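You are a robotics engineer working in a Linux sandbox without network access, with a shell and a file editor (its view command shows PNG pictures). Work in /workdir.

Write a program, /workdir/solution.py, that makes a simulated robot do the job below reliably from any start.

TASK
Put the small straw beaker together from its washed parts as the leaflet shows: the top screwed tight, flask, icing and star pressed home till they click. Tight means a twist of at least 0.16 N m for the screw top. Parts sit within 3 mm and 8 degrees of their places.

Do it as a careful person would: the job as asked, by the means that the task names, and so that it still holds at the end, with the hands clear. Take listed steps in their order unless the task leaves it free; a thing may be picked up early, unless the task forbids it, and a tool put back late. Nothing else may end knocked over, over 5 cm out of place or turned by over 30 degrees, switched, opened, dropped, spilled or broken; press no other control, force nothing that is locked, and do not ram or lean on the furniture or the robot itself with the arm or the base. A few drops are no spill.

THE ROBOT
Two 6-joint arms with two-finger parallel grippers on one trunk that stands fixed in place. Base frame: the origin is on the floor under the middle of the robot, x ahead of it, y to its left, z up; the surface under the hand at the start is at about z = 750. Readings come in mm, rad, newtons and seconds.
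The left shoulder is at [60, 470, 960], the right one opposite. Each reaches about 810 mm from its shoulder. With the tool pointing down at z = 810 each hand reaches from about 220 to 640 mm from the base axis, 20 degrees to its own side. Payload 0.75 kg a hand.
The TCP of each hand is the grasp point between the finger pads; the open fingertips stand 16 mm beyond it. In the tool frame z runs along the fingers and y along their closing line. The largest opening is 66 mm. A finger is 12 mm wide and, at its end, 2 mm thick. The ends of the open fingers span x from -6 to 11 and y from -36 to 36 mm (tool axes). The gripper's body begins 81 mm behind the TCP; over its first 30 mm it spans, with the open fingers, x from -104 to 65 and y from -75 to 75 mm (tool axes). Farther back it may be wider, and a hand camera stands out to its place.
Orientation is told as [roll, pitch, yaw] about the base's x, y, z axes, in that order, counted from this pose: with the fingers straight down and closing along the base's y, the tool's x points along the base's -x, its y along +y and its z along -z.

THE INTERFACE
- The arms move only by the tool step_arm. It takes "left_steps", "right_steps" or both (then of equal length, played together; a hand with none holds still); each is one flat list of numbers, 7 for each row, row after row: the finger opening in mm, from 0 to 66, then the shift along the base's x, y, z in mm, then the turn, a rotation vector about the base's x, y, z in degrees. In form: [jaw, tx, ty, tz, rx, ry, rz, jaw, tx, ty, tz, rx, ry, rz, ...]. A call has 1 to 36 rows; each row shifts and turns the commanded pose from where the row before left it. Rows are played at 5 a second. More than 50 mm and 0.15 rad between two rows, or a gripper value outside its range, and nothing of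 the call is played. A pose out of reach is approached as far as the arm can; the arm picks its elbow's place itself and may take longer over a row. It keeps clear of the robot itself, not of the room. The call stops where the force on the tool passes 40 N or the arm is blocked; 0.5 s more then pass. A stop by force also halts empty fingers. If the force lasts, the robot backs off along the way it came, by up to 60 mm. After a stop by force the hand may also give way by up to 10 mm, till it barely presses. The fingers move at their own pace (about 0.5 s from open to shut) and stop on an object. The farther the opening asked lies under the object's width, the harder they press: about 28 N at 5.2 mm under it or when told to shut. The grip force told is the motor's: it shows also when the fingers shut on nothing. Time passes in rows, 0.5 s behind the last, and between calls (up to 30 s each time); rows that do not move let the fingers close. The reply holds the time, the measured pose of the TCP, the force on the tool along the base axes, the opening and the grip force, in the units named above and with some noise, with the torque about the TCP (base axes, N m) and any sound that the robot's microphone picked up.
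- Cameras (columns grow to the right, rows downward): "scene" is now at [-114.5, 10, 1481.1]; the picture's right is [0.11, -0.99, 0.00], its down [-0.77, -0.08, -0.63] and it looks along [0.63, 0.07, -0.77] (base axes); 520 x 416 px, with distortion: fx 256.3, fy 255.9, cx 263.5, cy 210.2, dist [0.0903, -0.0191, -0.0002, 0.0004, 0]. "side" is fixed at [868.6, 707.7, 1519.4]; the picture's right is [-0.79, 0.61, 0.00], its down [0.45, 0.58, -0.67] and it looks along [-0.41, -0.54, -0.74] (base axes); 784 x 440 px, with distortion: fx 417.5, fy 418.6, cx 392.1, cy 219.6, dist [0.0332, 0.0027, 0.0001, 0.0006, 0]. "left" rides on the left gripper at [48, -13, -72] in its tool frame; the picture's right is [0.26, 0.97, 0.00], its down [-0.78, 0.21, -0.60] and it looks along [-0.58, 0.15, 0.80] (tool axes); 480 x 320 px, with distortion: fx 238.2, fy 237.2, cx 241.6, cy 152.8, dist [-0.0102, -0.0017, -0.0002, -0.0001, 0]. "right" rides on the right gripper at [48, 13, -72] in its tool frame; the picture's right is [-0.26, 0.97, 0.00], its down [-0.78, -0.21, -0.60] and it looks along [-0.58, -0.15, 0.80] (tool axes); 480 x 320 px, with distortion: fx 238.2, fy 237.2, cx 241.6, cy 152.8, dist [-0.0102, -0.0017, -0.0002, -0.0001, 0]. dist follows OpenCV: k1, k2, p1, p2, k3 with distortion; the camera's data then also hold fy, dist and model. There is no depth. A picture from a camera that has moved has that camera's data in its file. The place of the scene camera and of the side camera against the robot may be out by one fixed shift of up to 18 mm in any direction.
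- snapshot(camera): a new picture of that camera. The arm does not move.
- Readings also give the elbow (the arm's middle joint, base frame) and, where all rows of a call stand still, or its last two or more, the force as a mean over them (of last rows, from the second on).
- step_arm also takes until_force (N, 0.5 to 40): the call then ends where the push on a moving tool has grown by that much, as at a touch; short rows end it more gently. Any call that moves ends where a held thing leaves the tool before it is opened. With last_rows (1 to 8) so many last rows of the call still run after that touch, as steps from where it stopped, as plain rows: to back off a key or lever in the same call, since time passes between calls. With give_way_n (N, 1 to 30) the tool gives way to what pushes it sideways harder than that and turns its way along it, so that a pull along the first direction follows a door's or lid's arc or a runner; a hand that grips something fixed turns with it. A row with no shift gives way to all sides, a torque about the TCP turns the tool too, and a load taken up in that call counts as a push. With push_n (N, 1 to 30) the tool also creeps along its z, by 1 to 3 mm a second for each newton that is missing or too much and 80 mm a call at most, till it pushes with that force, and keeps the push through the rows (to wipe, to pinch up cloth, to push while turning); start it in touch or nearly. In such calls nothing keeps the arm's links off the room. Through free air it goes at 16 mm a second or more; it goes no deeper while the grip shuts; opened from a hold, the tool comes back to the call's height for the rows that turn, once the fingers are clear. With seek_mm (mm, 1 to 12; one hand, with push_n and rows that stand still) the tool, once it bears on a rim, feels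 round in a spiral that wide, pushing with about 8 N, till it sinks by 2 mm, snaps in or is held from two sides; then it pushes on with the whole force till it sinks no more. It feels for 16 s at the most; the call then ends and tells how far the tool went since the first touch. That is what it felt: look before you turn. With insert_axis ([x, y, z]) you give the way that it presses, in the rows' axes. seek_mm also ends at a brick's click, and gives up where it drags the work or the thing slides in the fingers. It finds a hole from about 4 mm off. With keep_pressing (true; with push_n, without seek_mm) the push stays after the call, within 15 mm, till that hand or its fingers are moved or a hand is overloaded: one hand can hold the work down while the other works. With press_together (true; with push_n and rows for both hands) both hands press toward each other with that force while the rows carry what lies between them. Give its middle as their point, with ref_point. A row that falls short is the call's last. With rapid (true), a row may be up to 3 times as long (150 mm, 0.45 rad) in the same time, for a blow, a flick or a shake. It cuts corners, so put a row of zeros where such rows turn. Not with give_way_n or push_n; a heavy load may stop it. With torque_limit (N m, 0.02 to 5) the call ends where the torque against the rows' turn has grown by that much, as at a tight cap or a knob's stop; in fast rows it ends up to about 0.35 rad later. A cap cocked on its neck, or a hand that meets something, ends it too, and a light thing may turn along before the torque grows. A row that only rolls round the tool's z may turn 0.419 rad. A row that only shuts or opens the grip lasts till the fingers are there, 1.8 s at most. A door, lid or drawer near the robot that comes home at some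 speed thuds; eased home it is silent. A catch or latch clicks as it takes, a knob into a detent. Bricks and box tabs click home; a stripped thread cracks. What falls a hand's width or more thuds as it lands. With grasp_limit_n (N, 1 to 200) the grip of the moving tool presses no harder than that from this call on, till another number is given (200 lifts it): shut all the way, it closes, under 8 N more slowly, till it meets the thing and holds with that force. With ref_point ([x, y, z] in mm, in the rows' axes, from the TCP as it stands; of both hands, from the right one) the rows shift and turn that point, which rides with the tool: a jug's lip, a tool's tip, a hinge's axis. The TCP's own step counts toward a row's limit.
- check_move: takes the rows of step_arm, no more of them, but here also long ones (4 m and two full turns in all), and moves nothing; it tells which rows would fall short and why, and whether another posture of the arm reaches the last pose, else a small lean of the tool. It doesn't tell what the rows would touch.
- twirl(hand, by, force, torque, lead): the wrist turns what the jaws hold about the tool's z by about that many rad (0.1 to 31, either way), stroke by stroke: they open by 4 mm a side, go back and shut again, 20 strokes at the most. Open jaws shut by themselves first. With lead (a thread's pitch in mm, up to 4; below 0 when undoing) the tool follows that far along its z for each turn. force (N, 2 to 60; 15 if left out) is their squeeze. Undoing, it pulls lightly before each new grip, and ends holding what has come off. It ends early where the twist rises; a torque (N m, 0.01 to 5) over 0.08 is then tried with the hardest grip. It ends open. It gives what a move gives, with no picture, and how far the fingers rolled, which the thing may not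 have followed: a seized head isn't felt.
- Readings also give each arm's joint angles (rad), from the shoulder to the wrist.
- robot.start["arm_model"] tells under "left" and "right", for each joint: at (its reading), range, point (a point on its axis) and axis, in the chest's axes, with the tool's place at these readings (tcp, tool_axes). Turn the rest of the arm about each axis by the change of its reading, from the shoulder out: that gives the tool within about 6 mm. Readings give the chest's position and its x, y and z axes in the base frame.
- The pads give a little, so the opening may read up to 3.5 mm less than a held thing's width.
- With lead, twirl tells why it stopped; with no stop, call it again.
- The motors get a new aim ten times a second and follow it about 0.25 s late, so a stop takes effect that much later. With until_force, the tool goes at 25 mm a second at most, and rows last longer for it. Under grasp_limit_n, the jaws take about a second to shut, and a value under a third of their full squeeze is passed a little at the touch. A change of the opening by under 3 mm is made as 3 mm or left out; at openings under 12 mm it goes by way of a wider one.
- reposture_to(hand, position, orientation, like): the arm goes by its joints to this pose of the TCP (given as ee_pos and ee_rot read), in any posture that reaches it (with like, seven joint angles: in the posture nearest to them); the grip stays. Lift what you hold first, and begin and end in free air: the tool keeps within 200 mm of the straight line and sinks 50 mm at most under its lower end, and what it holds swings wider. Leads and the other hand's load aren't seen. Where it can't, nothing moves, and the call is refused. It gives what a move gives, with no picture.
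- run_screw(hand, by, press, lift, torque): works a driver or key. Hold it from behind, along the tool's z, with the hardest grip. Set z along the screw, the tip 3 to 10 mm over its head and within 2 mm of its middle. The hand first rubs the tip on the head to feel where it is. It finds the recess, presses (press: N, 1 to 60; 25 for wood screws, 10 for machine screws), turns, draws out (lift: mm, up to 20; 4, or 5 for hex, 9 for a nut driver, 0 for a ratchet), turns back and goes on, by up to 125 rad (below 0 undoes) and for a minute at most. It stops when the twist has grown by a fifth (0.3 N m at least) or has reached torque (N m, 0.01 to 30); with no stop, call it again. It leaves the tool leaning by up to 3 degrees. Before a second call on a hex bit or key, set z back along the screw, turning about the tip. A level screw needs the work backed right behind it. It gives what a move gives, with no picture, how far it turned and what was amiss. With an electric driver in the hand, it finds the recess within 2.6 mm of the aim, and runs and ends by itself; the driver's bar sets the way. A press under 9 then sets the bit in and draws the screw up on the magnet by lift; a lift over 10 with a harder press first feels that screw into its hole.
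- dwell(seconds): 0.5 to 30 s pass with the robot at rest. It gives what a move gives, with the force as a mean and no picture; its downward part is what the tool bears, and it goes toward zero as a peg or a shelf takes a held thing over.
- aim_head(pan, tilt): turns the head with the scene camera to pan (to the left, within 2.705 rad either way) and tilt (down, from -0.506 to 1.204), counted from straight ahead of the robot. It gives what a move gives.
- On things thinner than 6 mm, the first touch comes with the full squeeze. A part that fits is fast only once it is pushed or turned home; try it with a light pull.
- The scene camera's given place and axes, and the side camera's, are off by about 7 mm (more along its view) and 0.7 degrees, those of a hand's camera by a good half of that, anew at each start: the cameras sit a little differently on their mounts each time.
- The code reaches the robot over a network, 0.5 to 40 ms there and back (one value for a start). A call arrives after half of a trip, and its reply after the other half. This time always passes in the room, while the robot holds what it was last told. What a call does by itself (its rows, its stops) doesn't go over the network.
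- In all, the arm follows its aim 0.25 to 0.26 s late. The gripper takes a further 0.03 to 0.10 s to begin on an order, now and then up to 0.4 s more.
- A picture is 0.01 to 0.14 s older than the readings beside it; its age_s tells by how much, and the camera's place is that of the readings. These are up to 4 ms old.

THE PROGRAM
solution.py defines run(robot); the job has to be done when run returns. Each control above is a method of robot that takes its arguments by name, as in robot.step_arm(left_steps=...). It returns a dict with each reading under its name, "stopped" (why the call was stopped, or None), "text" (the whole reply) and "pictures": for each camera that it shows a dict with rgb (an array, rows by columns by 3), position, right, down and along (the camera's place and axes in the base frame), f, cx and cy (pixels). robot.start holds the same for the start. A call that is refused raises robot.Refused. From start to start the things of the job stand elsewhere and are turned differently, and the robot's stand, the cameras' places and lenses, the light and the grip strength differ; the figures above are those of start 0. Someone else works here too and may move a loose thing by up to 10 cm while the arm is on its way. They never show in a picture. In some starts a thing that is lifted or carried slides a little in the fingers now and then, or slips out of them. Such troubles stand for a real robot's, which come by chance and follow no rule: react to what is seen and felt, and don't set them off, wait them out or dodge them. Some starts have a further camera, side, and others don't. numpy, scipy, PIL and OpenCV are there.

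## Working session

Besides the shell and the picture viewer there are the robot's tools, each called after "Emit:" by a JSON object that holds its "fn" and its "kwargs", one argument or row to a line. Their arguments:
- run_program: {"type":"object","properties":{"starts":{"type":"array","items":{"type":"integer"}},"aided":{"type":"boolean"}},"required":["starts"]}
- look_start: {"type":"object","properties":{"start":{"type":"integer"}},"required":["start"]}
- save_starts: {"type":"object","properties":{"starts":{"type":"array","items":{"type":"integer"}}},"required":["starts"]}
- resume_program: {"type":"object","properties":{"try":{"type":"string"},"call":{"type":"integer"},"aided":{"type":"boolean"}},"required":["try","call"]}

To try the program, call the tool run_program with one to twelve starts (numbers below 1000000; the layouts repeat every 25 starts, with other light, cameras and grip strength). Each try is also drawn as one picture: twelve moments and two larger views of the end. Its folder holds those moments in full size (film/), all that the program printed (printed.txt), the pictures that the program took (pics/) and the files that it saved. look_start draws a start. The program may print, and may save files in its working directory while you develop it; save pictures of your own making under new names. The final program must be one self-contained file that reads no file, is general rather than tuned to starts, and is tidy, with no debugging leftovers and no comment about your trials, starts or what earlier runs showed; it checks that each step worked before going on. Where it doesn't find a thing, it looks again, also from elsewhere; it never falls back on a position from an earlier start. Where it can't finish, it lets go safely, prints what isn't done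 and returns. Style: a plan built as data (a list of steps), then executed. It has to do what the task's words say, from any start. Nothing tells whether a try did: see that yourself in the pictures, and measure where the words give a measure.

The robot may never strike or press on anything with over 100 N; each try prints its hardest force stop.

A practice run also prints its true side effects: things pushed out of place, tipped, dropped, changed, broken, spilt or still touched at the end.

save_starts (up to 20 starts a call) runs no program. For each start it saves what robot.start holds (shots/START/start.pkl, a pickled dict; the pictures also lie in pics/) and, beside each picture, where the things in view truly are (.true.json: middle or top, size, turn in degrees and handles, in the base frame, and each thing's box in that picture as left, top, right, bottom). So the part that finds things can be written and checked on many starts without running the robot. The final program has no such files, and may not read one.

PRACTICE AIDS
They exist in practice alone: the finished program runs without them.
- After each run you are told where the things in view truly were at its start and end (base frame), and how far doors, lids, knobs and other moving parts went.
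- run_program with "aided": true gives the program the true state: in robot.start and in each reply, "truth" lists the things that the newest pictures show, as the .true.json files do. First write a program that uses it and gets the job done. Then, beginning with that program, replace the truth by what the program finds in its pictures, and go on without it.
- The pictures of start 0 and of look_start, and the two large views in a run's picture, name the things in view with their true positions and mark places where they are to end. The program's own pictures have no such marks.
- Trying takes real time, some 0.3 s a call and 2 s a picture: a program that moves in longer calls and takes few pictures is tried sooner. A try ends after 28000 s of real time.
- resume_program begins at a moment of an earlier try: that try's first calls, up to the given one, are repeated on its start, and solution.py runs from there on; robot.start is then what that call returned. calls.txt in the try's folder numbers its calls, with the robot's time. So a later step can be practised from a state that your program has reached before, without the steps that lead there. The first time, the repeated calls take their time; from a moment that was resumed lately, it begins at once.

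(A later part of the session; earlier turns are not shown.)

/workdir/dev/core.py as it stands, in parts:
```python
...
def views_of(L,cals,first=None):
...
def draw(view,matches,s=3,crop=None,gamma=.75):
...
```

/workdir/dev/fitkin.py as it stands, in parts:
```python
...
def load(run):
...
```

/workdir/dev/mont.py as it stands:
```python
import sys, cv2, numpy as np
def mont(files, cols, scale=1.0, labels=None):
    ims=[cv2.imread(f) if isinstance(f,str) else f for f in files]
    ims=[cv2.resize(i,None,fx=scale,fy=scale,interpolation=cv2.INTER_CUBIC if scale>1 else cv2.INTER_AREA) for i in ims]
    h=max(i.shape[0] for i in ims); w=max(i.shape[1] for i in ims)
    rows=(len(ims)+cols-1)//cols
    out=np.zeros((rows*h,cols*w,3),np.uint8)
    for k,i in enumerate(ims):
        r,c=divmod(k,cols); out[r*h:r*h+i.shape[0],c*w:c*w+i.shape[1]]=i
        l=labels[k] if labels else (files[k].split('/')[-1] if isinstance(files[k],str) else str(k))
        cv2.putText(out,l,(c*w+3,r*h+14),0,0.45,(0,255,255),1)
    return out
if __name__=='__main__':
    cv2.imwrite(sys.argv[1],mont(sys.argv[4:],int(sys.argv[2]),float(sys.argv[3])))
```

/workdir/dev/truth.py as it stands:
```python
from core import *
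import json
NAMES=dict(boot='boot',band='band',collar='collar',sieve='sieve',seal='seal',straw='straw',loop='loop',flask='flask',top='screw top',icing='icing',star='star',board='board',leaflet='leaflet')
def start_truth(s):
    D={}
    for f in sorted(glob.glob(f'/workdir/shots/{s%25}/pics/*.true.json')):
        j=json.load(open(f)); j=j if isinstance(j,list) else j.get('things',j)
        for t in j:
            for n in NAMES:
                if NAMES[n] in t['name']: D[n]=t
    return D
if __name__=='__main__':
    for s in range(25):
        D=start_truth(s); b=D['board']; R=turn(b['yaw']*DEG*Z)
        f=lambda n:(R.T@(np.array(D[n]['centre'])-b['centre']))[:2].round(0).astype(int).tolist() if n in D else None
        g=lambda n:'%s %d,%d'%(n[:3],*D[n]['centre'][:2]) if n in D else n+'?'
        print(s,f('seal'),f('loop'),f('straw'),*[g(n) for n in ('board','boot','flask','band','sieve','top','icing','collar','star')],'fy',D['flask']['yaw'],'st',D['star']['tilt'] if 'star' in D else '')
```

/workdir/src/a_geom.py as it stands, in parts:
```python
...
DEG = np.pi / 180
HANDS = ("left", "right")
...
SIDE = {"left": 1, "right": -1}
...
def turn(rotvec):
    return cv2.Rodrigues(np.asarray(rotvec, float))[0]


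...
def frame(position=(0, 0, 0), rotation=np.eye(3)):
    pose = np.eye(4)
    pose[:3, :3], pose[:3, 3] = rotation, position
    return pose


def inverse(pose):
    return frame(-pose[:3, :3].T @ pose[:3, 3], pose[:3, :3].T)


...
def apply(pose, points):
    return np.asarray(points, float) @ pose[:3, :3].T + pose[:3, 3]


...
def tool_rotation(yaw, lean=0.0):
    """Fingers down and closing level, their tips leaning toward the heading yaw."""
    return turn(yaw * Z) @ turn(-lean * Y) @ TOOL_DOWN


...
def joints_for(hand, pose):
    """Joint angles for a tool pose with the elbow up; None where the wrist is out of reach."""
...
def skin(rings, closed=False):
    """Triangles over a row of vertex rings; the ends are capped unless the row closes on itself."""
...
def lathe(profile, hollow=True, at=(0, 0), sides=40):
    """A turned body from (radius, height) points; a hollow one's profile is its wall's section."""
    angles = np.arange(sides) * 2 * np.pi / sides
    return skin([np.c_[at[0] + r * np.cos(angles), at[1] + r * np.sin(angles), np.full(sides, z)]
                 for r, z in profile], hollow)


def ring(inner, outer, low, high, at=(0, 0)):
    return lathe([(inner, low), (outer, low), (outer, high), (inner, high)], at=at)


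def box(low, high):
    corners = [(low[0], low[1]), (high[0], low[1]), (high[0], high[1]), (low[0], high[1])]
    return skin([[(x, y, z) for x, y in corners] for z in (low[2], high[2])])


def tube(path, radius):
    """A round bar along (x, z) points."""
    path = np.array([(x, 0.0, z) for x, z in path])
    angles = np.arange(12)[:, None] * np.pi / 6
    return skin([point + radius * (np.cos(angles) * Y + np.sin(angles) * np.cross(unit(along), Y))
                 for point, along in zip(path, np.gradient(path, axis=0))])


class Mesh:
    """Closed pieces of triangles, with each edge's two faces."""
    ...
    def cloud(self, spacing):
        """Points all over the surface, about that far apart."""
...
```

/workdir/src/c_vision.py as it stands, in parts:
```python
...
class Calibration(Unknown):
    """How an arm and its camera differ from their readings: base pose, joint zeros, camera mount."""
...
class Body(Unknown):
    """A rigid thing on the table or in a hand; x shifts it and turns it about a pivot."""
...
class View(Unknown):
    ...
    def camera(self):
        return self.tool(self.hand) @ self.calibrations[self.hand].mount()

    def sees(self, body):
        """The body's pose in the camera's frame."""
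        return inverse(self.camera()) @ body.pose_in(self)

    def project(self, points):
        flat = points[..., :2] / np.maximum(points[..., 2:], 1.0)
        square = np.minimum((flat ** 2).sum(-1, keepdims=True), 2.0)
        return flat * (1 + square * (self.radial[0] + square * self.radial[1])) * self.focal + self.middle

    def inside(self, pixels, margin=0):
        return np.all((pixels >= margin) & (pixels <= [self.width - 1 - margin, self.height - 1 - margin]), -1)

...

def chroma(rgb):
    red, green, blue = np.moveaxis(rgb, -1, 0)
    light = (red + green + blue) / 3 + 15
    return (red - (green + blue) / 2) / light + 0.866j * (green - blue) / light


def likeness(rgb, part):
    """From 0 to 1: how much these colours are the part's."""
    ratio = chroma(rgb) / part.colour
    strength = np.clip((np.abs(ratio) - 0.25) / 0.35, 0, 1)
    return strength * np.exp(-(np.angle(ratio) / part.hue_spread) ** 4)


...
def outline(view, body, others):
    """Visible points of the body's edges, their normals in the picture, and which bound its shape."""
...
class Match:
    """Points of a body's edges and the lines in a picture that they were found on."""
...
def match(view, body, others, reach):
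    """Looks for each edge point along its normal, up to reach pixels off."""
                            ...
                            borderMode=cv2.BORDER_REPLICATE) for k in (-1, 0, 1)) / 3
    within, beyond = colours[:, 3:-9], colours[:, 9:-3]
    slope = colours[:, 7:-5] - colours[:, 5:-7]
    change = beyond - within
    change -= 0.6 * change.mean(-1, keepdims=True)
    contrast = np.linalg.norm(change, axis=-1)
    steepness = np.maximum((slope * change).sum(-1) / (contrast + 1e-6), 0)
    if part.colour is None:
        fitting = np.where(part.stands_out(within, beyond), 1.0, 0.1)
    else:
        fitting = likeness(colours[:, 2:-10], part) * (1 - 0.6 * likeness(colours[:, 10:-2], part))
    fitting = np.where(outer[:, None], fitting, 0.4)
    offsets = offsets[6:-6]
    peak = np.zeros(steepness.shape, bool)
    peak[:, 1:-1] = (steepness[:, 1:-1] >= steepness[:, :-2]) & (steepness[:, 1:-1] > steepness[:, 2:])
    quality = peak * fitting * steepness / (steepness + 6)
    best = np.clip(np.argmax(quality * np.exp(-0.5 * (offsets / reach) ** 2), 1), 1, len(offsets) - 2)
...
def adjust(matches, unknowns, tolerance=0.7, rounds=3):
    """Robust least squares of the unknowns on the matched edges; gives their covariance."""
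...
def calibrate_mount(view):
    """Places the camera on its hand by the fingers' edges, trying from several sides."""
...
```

```bash
cd /workdir; cat > src/b_parts.py <<'E'


# ---------------------------------------------------------------- the things of the job


@dataclass
class Grip:
    """Where the fingers meet a part: they close across its axis, on a point of its x-z plane."""
    height: float
    width: float
    depth: float
    squeeze: float
    spins: tuple = tuple(range(0, 360, 10))
    aside: float = 0.0
    closing: float = 0.0


@dataclass
class Part:
    """A thing's shape about its own axis, z, and how it looks, lies and may be held."""
    name: str
    mesh: Mesh
    colour: complex = None
    stands_out: callable = None
    rests: tuple = (0,)
    grips: tuple = ()
    symmetry: float = 0.0
    reversible: bool = False
    clear: bool = False
    trusted: callable = lambda points: np.ones(len(points), bool)

    def __post_init__(self):
        self.cloud = self.mesh.cloud(max(2.0, self.mesh.radius / 25))


def chroma(rgb):
    """Hue and saturation as one complex number."""
    red, green, blue = np.moveaxis(np.asarray(rgb, np.float32), -1, 0)
    light = (red + green + blue) / 3 + 15
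    return (red - (green + blue) / 2) / light + 0.866j * (green - blue) / light


def brightness(rgb):
    return np.log(rgb.sum(-1) + 30)


def darkness(rgb):
    return -brightness(rgb)


def blueness(rgb):
    return 2.5 * (np.log(rgb[..., 2] + 15) - np.log(rgb[..., 0] + 15))


def finger_mesh(side):
    sections = [(17.8, -1.6, 8.4, 0, 1.5), (-32, -19.1, 18.2, 4.6, 23.3), (-44, -29, 29, 5, 28), (-58, -29, 29, 5, 28)]
    return Mesh(skin([[(back, side * inner, z), (front, side * inner, z), (front, side * outer, z),
                       (back, side * outer, z)] for z, back, front, inner, outer in sections]))


def collar_mesh():
    handle = np.array([(30, 1), (49.5, -0.3), (56.2, -6.5), (61.8, -26), (61.4, -32.2), (54.8, -46.8), (50.5, -56)])
    return Mesh(ring(21.5, 28, 0, 4.8), tube(handle, 4.2), tube(handle * [-1, 1], 4.2))


def icing_mesh():
    angles = np.arange(40) * np.pi / 20
    profile = [(4, 0, 0), (24.4, 0, 0.6), (26.2, 1.9, 0.6), (26.2, 9, 0.6), (21.7, 14.8, 0.4), (10, 17, 0), (4, 17.5, 0)]
    return Mesh(skin([np.c_[(r + wave * np.cos(8 * angles))[:, None] * np.c_[np.cos(angles), np.sin(angles)],
                            np.full(40, z)] for r, z, wave in profile], closed=True))


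def star_mesh():
    angles, radii = np.arange(10) * np.pi / 5, np.tile([20, 12.1], 5)
    faces = [np.c_[radii * np.sin(angles), np.full(10, y), 37.5 + radii * np.cos(angles)] for y in (-5.3, 5.3)]
    return Mesh(skin(faces), ring(4.2, 7.5, 0, 26.6))


def board_mesh():
    return Mesh(box((-130, -75, 0), (130, 75, 8)), box((-117, -45, 7), (-73, -35, 22)), box((-42, -45, 7), (40, -35, 22)),
                lathe([(15, 21), (15, 26.5)], False, (-95, -40)), lathe([(8, 21), (8, 26.5)], False, (-25, -40)),
                lathe([(20, 7), (20, 77), (17, 77), (17, 82)], False, (-30, 30)),
                lathe([(3, 7), (3, 30)], False, (85, -40), 12), ring(4.5, 8, 7, 58, (95, 45)))


def leaflet_mesh():
    return Mesh(skin([[(x, 0, 0), (x, 134, 265), (x, 136, 264), (x, 2, 0)] for x in (-210, 210)]))


ACROSS, NEARLY_ACROSS = (0, 180), (0, 15, 30, 150, 165, 180, 195, 210, 330, 345)
PARTS = {part.name: part for part in [
    Part("boot", Mesh(lathe([(28, 0), (32, 0), (36, 35.3), (28, 35.3)])), stands_out=brightness,
         grips=[Grip(28, 8, 6, 20, closing=31.5)]),
    Part("flask", Mesh(lathe([(25.8, 0), (25.8, 107.5), (20.3, 108.6), (20.3, 133), (17.5, 133), (17.5, 113)], False)),
         stands_out=blueness, rests=(90, 0), grips=[Grip(75, 52, 12, 40), Grip(92, 52, 12, 40)], clear=True),
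    Part("band", Mesh(ring(27, 30, 0, 31.6)), chroma((170, 150, 25)), rests=(0, 90), reversible=True,
         grips=[Grip(23, 60, 6, 6)]),
    Part("collar", collar_mesh(), chroma((215, 115, 160)), rests=(0, 68), symmetry=np.pi,
         grips=[Grip(2.4, 56, 5, 15, NEARLY_ACROSS)]),
    Part("sieve", Mesh(lathe([(14.6, 0), (16.1, 2.8), (16.1, 95.8), (20.4, 95.8), (20.4, 97.6), (16.3, 97.6),
                              (16.3, 101), (14.4, 101), (14.4, 80)], False)),
         chroma((190, 45, 40)), rests=(0, 87, 180), grips=[Grip(96.7, 41, 3, 12)]),
    Part("seal", Mesh(ring(16.9, 20.4, 0, 4.8)), chroma((45, 100, 185)), reversible=True,
         grips=[Grip(2.4, 41, 2, 4)]),
    Part("top", Mesh(lathe([(22, 0), (27.1, 0), (27.1, 27.4), (8.8, 27.4), (8.8, 39), (4, 39), (4, 24), (22, 24)])),
         chroma((135, 75, 42)), rests=(0, 90, 155), grips=[Grip(17, 54, 8, 20)]),
    Part("straw", Mesh(lathe([(3.5, 0), (3.5, 106.5), (7.3, 106.5), (7.3, 109.7), (3.5, 109.7), (3.5, 139)],
                             False, sides=20)),
         chroma((180, 100, 22)), rests=(88,), grips=[Grip(126, 7, 5, 8)]),
    Part("loop", Mesh(ring(10, 15, 0, 4.2), ring(11, 15, 0, 4.2, (48, 0)), box((12, -5, 0.01), (35.5, 5, 4.19))),
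         chroma((135, 90, 190)), symmetry=2 * np.pi, reversible=True, grips=[Grip(2.1, 30, 4, 10, ACROSS, aside=48)]),
    Part("icing", icing_mesh(), chroma((110, 190, 175)), rests=(0, 180), symmetry=np.pi / 4,
         grips=[Grip(5.5, 52, 3.5, 15)]),
    Part("star", star_mesh(), chroma((215, 115, 160)), rests=(93,), symmetry=np.pi,
         grips=[Grip(43.7, 38, 4, 25, (90, 270))]),
    Part("board", board_mesh(), stands_out=brightness, symmetry=2 * np.pi),
    Part("leaflet", leaflet_mesh(), stands_out=brightness, symmetry=2 * np.pi),
]}
FINGERS = {side: Part("finger", finger_mesh(side), stands_out=darkness, trusted=lambda points: points[:, 2] > -20)
           for side in (-1, 1)}
ON_BOARD = {"seal": frame((-95, -40, 22)), "loop": frame((-25, -40, 22)), "straw": frame((95, 45, 8))}
E
python - <<'E'
s=open('/workdir/src/c_vision.py').read()
a=s.index('def chroma(rgb)');b=s.index('def likeness')
s=s[:a]+s[b:]
s=s.replace("np.angle(ratio) / part.hue_spread","np.angle(ratio) / 0.35")
s=s.replace("np.where(part.stands_out(within, beyond), 1.0, 0.1)","np.where(part.stands_out(np.maximum(within, 0)) > part.stands_out(np.maximum(beyond, 0)), 1.0, 0.1)")
open('/workdir/src/c_vision.py','w').write(s)
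E
cat >> dev/truth.py <<'E'
def home_of(n,t):
    c=np.array(t['centre']); yaw=t['yaw']*DEG; R=turn(yaw*Z)
    if n=='leaflet': return frame([*(c-96.5*R[:,1])[:2],750],R)
    if n=='board': return frame([c[0],c[1],750],R)
    if n=='flask' and t['tilt']>45: R=R@turn(np.pi/2*Y)
    else: R=R@turn(t['tilt']*DEG*X)
    return frame(c-R@PARTS[n].mesh.centre,R)
E
cat > dev/fitboard.py <<'E'
from truth import *
from mont import mont
cals={h:Calibration(h) for h in HANDS}
V=views_of(pickle.load(open('runs/005_start0/log.pkl','rb')),cals); D=start_truth(0)
B={n:Body(PARTS[n],home_of(n,D[n]),[.5,.5,.5,.002,.002,.5 if n=='icing' else .01] if n!='leaflet' else [10,10,2,.03,.002,.02]) for n in NAMES}
for h in HANDS: calibrate_mount([v for v in V if v.hand==h][0])
def rematch(R,names):
    M=[]
    for v in V:
        near=[b for b in B.values() if v.sees(b)[2,3]>20]
        M+=[match(v,B[n],near,R) for n in names if B[n] in near and (np.linalg.norm(v.sees(B[n])[:3,3])<330 or n in('leaflet','board'))]+[match(v,f,[],3) for f in v.fingers]
    return [m for m in M if len(m.points)]
for R in (20,10,5,3): adjust(rematch(R,list(NAMES)[:11]),[*cals.values(),*B.values(),*V],max(R/3,.5))
for R in (12,8,4,3): adjust(rematch(R,['leaflet']),[B['leaflet']],max(R/3,.5))
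print(B['leaflet'].x[:3],np.degrees(B['leaflet'].x[3:]))
M=rematch(2,['board','leaflet'])
cv2.imwrite('view/a.png',mont([draw(V[i],M,2) for i in (20,24,25,27)],2))
pickle.dump(([ (v.camera(),v.tag) for v in V],B['board'].pose),open('view/cams.pkl','wb'))
E
python dev/fitboard.py
```

```text
Traceback (most recent call last):
  File "/workdir/dev/fitboard.py", line 5, in <module>
    B={n:Body(PARTS[n],home_of(n,D[n]),[.5,.5,.5,.002,.002,.5 if n=='icing' else .01] if n!='leaflet' else [10,10,2,.03,.002,.02]) for n in NAMES}
                                 ~^^^
KeyError: 'leaflet'
```

View /workdir/view/a.png

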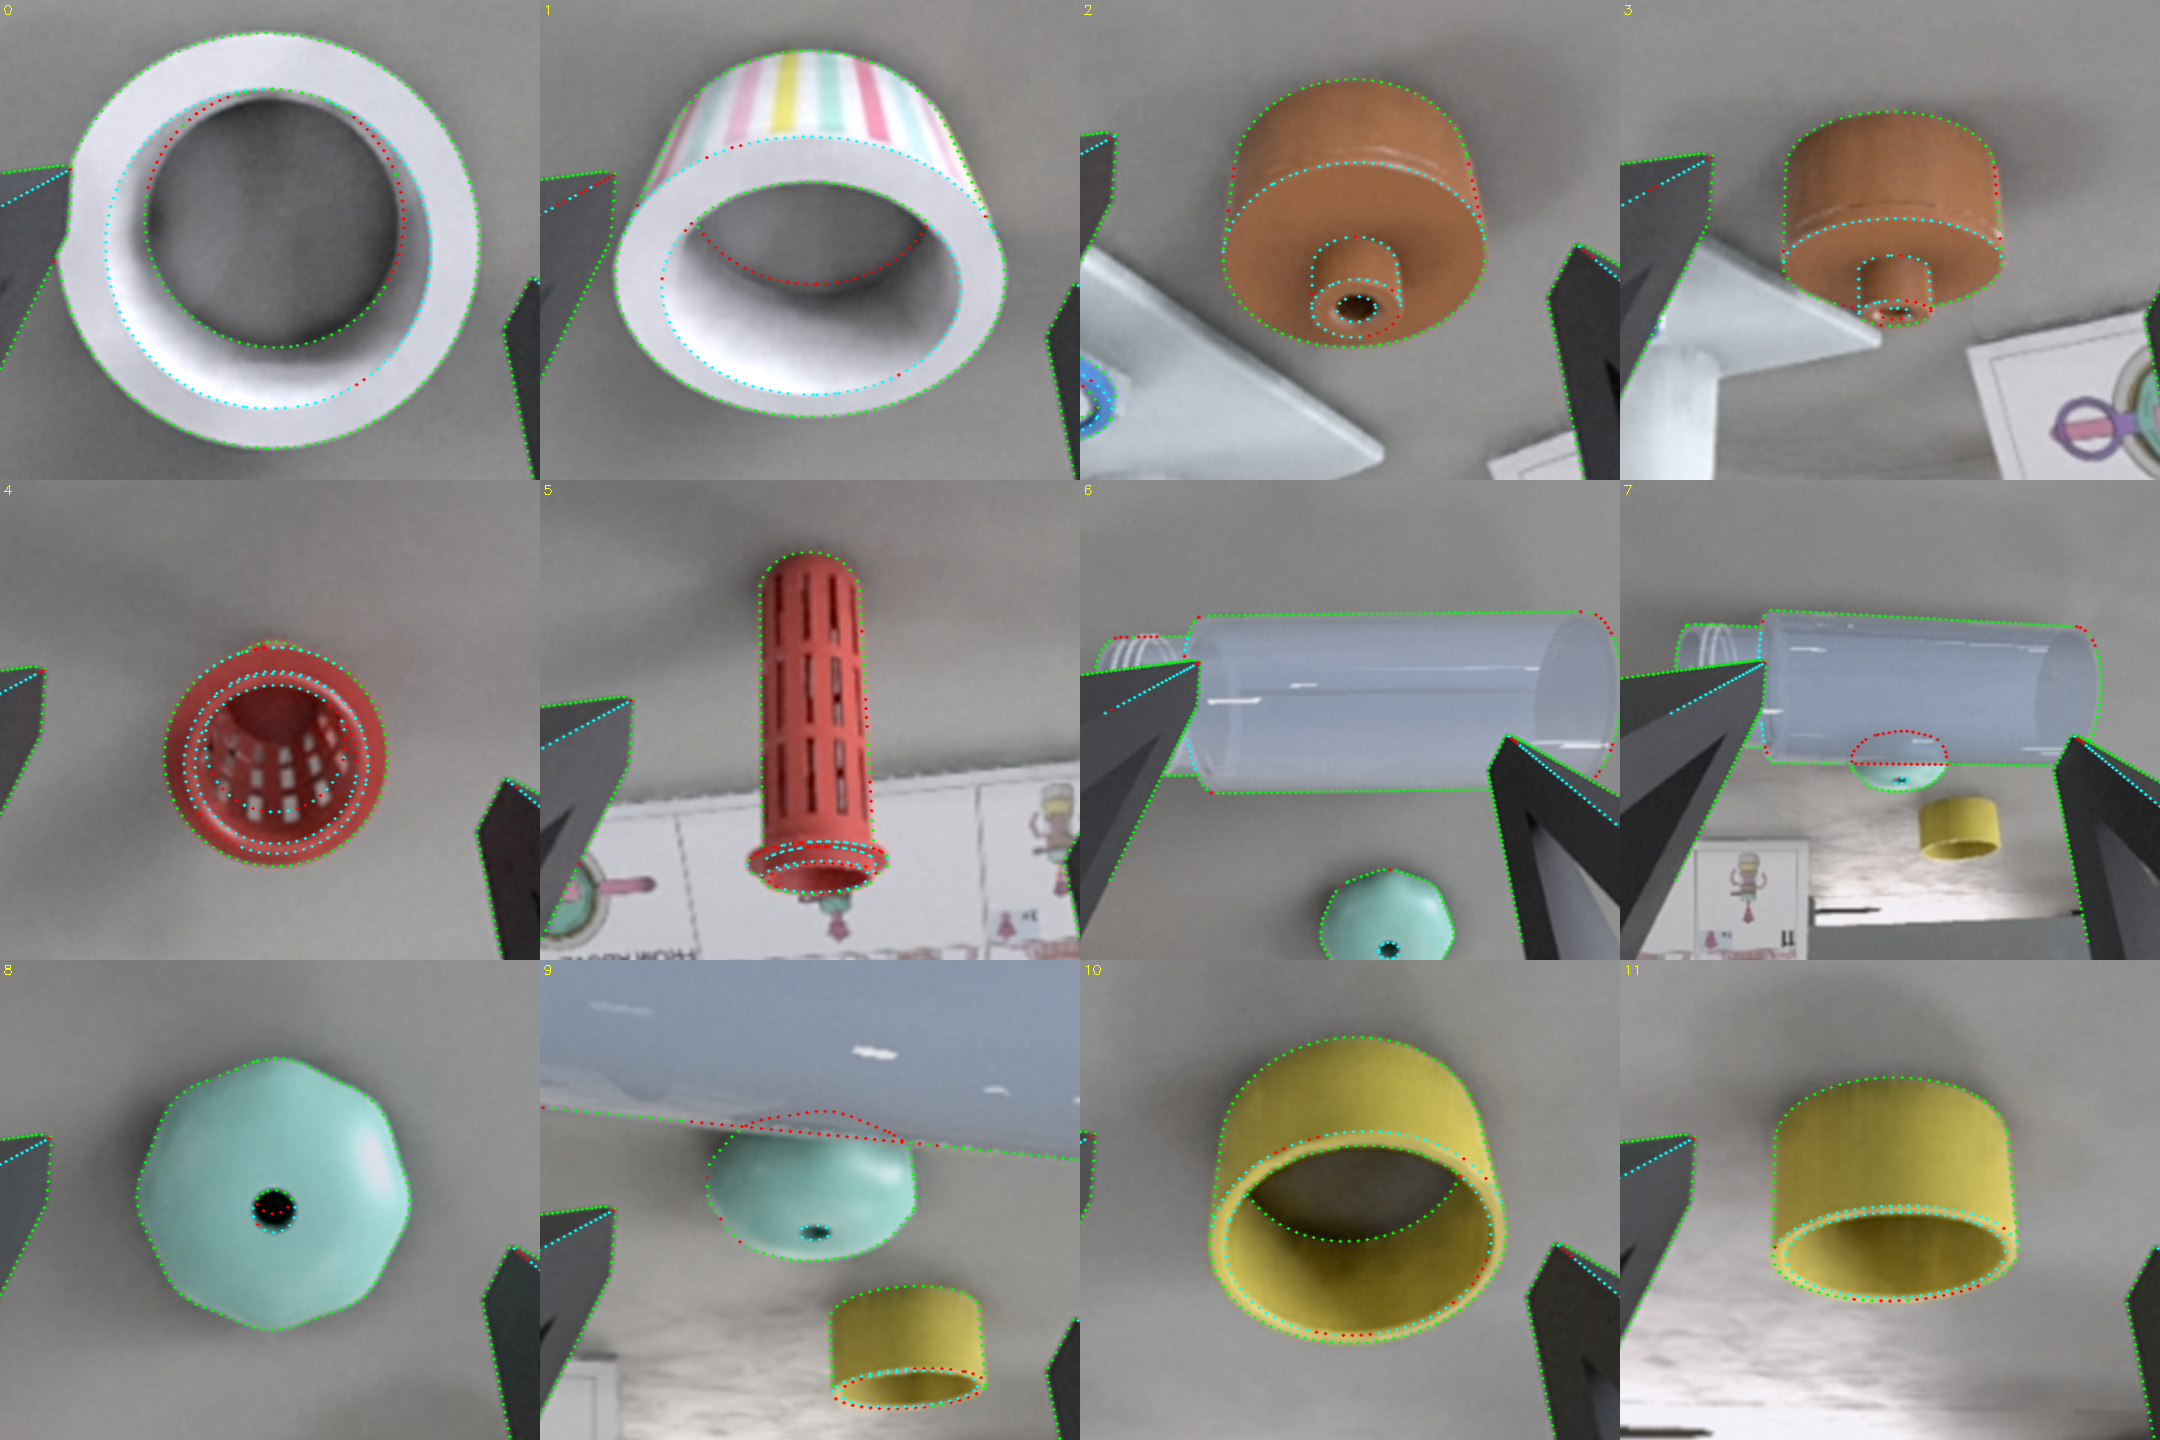

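```bash
cd /workdir; sed -i "s/D=start_truth(0)/D=start_truth(0); D['leaflet']=dict(centre=[774,226,883],yaw=-92)/" dev/fitboard.py; rm view/a.png; python dev/fitboard.py
```

```text
[ 4.44 -0.15  2.59] [-0.01  1.42 -0.  ]
```

View /workdir/view/a.png

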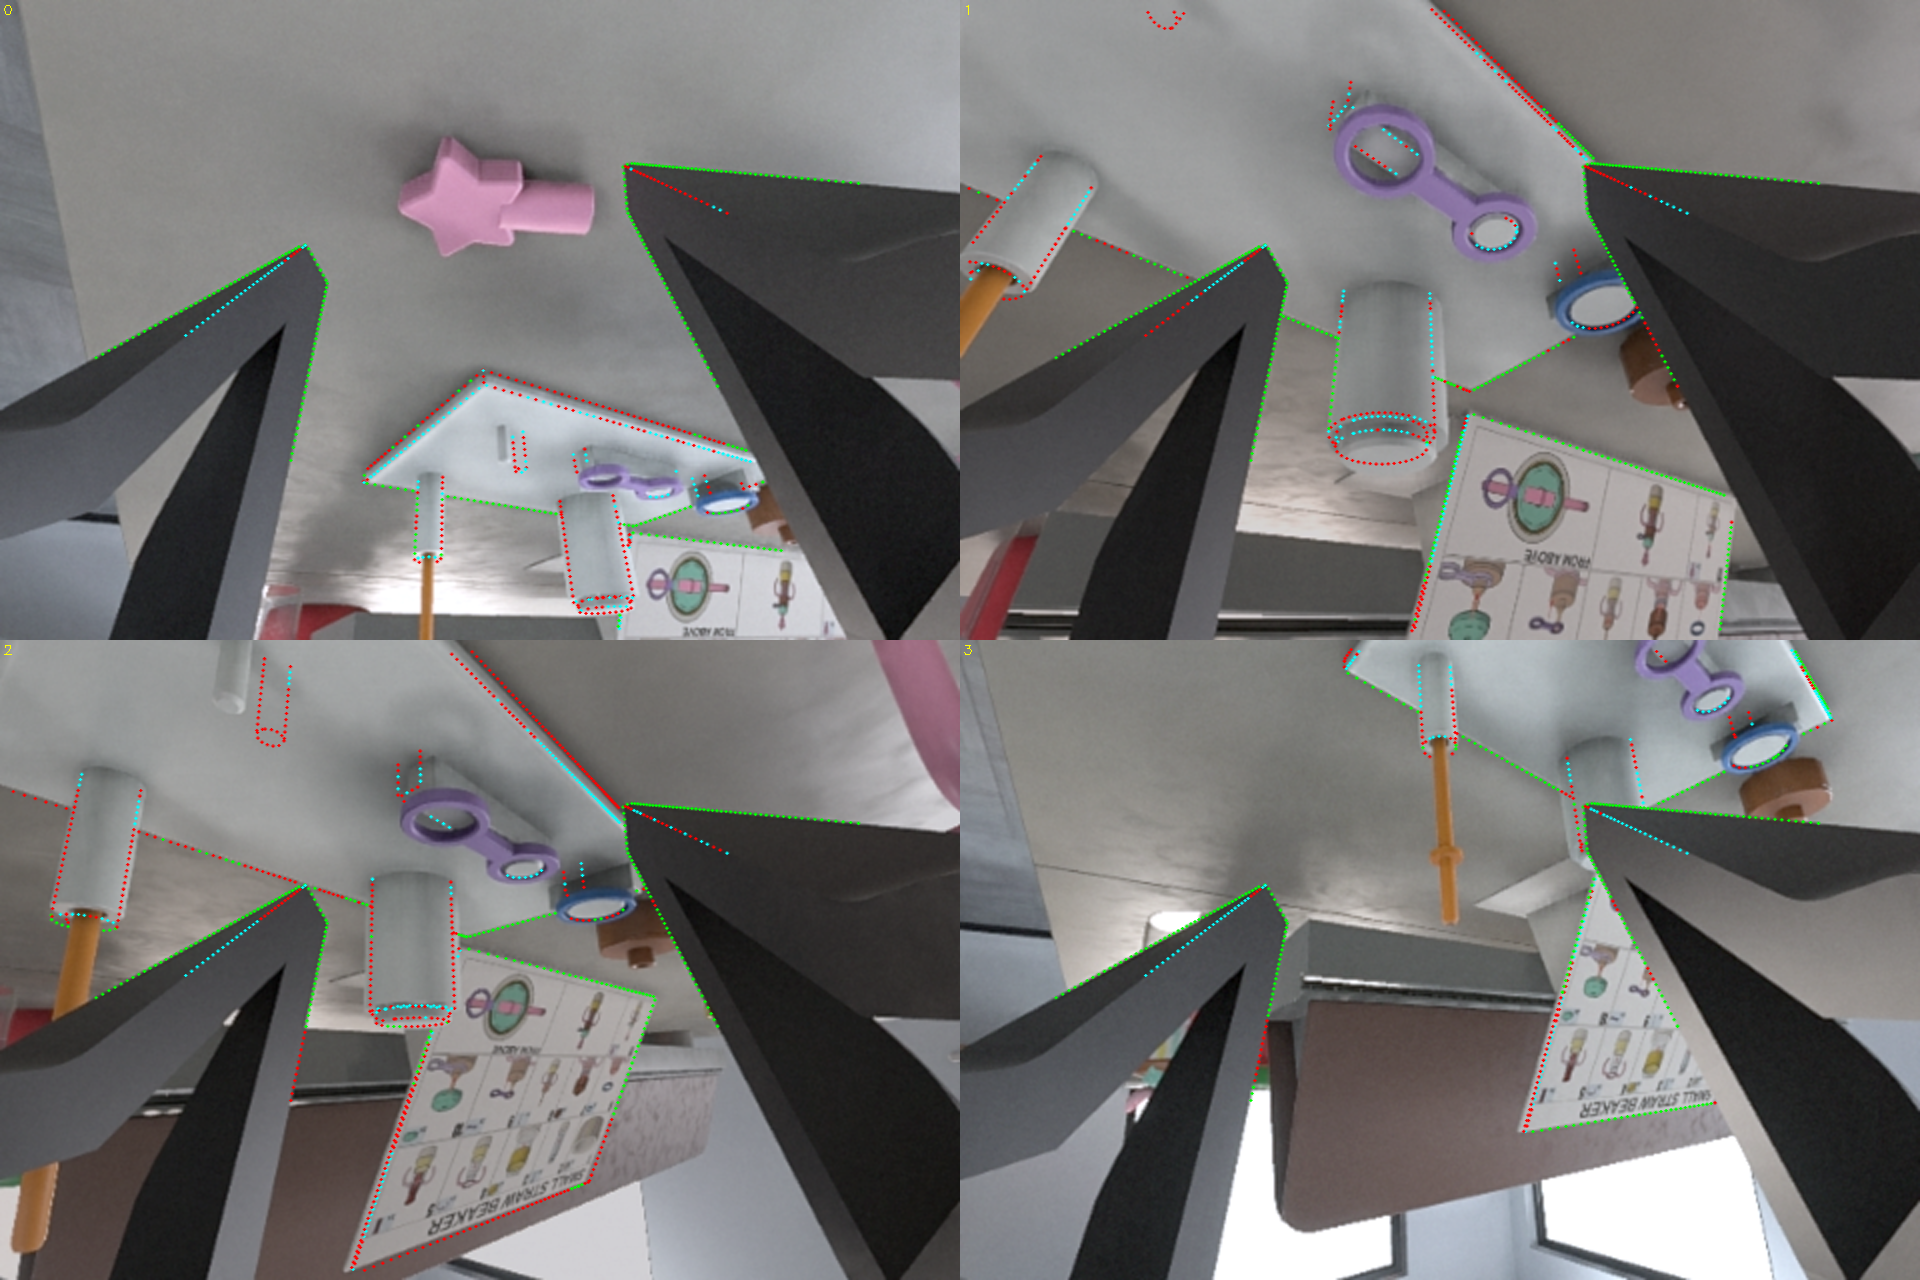

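```bash
cd /workdir; python - <<'E'
s=open('/workdir/src/b_parts.py').read()
a=s.index('def board_mesh');b=s.index('def leaflet_mesh')
s=s[:a]+'''def board_mesh():
    return Mesh(box((-130, -75, 0), (130, 75, 8)), ring(4.5, 8.5, 7, 58, (95, 45)),
                box((-101, -64, 7), (-89, -16, 22)), lathe([(15, 21), (15, 26.5)], False, (-95, -40)),
                box((-41, -46, 7), (39, -34, 22)), lathe([(8, 21), (8, 26.5)], False, (-25, -40)),
                lathe([(22, 7), (22, 77), (18, 77), (18, 82)], False, (-30, 30)),
                lathe([(3, 7), (3, 28)], False, (95, -40), 12))


'''+s[b:]
s=s.replace("(x, 134, 265), (x, 136, 264)","(x, 140, 265), (x, 142, 264)")
open('/workdir/src/b_parts.py','w').write(s)
s=open('/workdir/dev/fitboard.py').read()
a=s.index("cv2.imwrite")
s=s[:a]+'''def wire(v,pt,w=120,s=4):
    c=v.project(apply(v.sees(B['board']),pt)); pts,_,_=outline(v,B['board'],[]); m=Match(v,B['board'],pts,pts[:,:2]*0,pts[:,:2],np.zeros(len(pts)),np.zeros(len(pts),bool))
    return draw(v,[m],s,(c[0],c[1],w,w),gamma=1)
cv2.imwrite('view/a.png',mont([wire(V[22],(-95,-40,20)),wire(V[23],(-95,-40,20)),wire(V[25],(0,-40,20)),wire(V[20],(70,-20,20)),wire(V[24],(-30,30,50)),wire(V[17],(-95,-40,20))],3))
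'''
open('/workdir/dev/fitboard.py','w').write(s)
E
rm view/a.png; python dev/fitboard.py
```

```text
[ 3.5  -0.28  2.99] [0.08 1.6  0.01]
```

View /workdir/view/a.png

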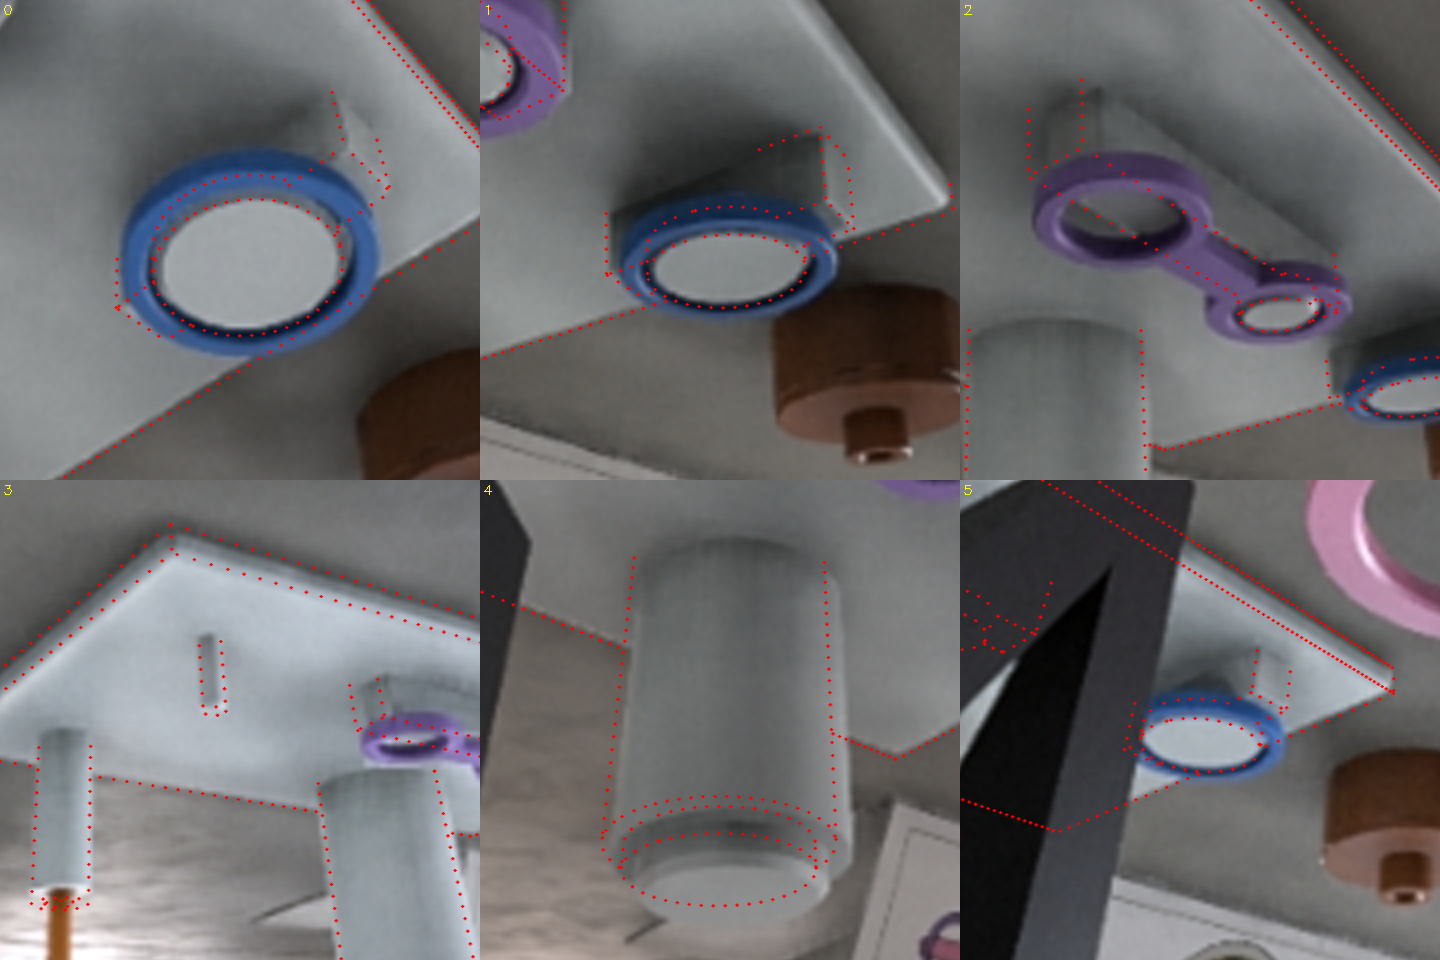

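```bash
cd /workdir; python - <<'E'
s=open('/workdir/src/b_parts.py').read()
s=s.replace("lathe([(22, 7), (22, 77), (18, 77), (18, 82)], False, (-30, 30))","lathe([(23, 7), (23, 76), (20, 76), (20, 82)], False, (-35, 35))").replace("ring(4.5, 8.5, 7, 58,","ring(4.5, 8, 7, 55,").replace("(39, -34, 22)","(36, -34, 22)").replace("(x, 140, 265), (x, 142, 264)","(x, 147, 265), (x, 149, 264)")
open('/workdir/src/b_parts.py','w').write(s)
E
cat > dev/cover.py <<'E'
from core import *
d=pickle.load(open('shots/0/start.pkl','rb')); cals={h:Calibration(h) for h in HANDS}; V={v.hand:v for v in views_of([('',d)],cals)}
mask={h:cv2.dilate(V[h].mask(*V[h].fingers),np.ones((9,9))) for h in HANDS}
for h in HANDS: print(h,mask[h].mean())
G=np.array([(x,y,775) for x in range(250,800,20) for y in range(-420,720,20)],float)
def seen(h,P):
    v=V[h]; ok=np.ones(len(G),bool); C=inverse(P@cals[h].told_mount)
    for o in ((25,0,0),(-25,0,0),(0,25,0),(0,-25,0)):
        c=apply(C,G+o); px=v.project(c); i=v.inside(px,2)&(c[:,2]>0); p=np.clip(px,0,[479,319]).astype(int); ok&=i&(mask[h][p[:,1],p[:,0]]==0)
    return ok*np.clip((620-np.linalg.norm(c,axis=1))/200,0,1)
C=[]
for h in HANDS:
    for x,y,z,yaw,lean in itertools.product(range(240,521,40),range(60,621,80),(960,1020),range(-80,81,20),(0,15,30)):
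        P=frame((x,SIDE[h]*y,z),tool_rotation(yaw*DEG,lean*DEG)); q=joints_for(h,P)
        if q is None or q[4]<.5 or q[4]>1.9 or q[2]<.7 or q[1]<-.6 or abs(q[3])>.9: continue
        C.append((h,(x,SIDE[h]*y,z,yaw,lean),seen(h,P),q))
S=np.array([c[2] for c in C]); Q=np.array([c[3] for c in C]); H=np.array([c[0] for c in C])
def val(n): return (1-np.exp(-1.0*n)).sum(-1)
ch=[None]*11; hs=['left']*6+['right']*5
for it in range(4):
    for k in range(11):
        rest=[c for j,c in enumerate(ch) if j!=k and c is not None]; n=S[rest].sum(0); same=[c for c in rest if H[c]==hs[k]]
        div=np.array([np.linalg.slogdet(np.cov(np.vstack([Q[same],q]).T)+.01*np.eye(6))[1] for q in Q]) if len(same)>2 else 0
        ch[k]=int(np.argmax(val(n+S)+8*div-1e4*(H!=hs[k])))
n=(S[ch]>.3).sum(0).reshape(28,57)
for r in n[::2]: print(''.join(map(str,r[::-1])))
for c in ch: print(C[c][:2],np.degrees(Q[c]).round())
E
python dev/cover.py
```

```text
left 0.35723958333333333
right 0.35708984375
111111222222211123322222222222212223332112222222222222111
111111112112222233222222222221111111222222222212222222211
111111111022222223222222222221111111333322211122222222220
011111111211222333321222222222111122333432221222222211111
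022222223333243331211222222222222221233322233322121111111
011222233333323222221222222222332111123333423222111111111
222222332444433222232233333344332221122344432233221222211
222222233333444332223222224433333333322333333332223322221
222223333333444433344322212222223333355544223322223333211
222333333444433333244432223323332222455443333322223333221
133343333333333322223433312112232223344433322233333332222
222233322223332222221332221122322222432332222223211222222
122223222222222222111223212222222222222221222221221112221
111222122211122221111222122332211222222111112211121112111
('left', (520, 300, 1020, 60, 0)) [20. 27. 59. -0. 94. 80.]
('left', (480, 220, 960, 40, 30)) [ 42.  24.  81. -31.  73.  91.]
('left', (240, 220, 1020, -20, 0)) [ 54.  -9. 108.  -0.  81.  34.]
('left', (240, 620, 1020, -20, 0)) [-40. -23. 121.  -0.  82. -60.]
('left', (360, 140, 960, -60, 30)) [ 44.   3. 111.  13.  37. -24.]
('left', (520, 540, 1020, -60, 0)) [ -9.  21.  68.  -0.  90. -69.]
('right', (520, -300, 1020, 60, 0)) [ 20.  27.  59.   0.  94. -40.]
('right', (280, -60, 1020, 80, 0)) [ 62.  21.  68.   0.  90. -18.]
('right', (440, -140, 1020, -40, 0)) [41. 31. 53.  0. 96. 81.]
('right', (480, -140, 960, 40, 30)) [38. 18. 90.  2. 42. -3.]
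('right', (240, -460, 960, 80, 30)) [ -29.  -28.  142.   29.   79. -117.]
```

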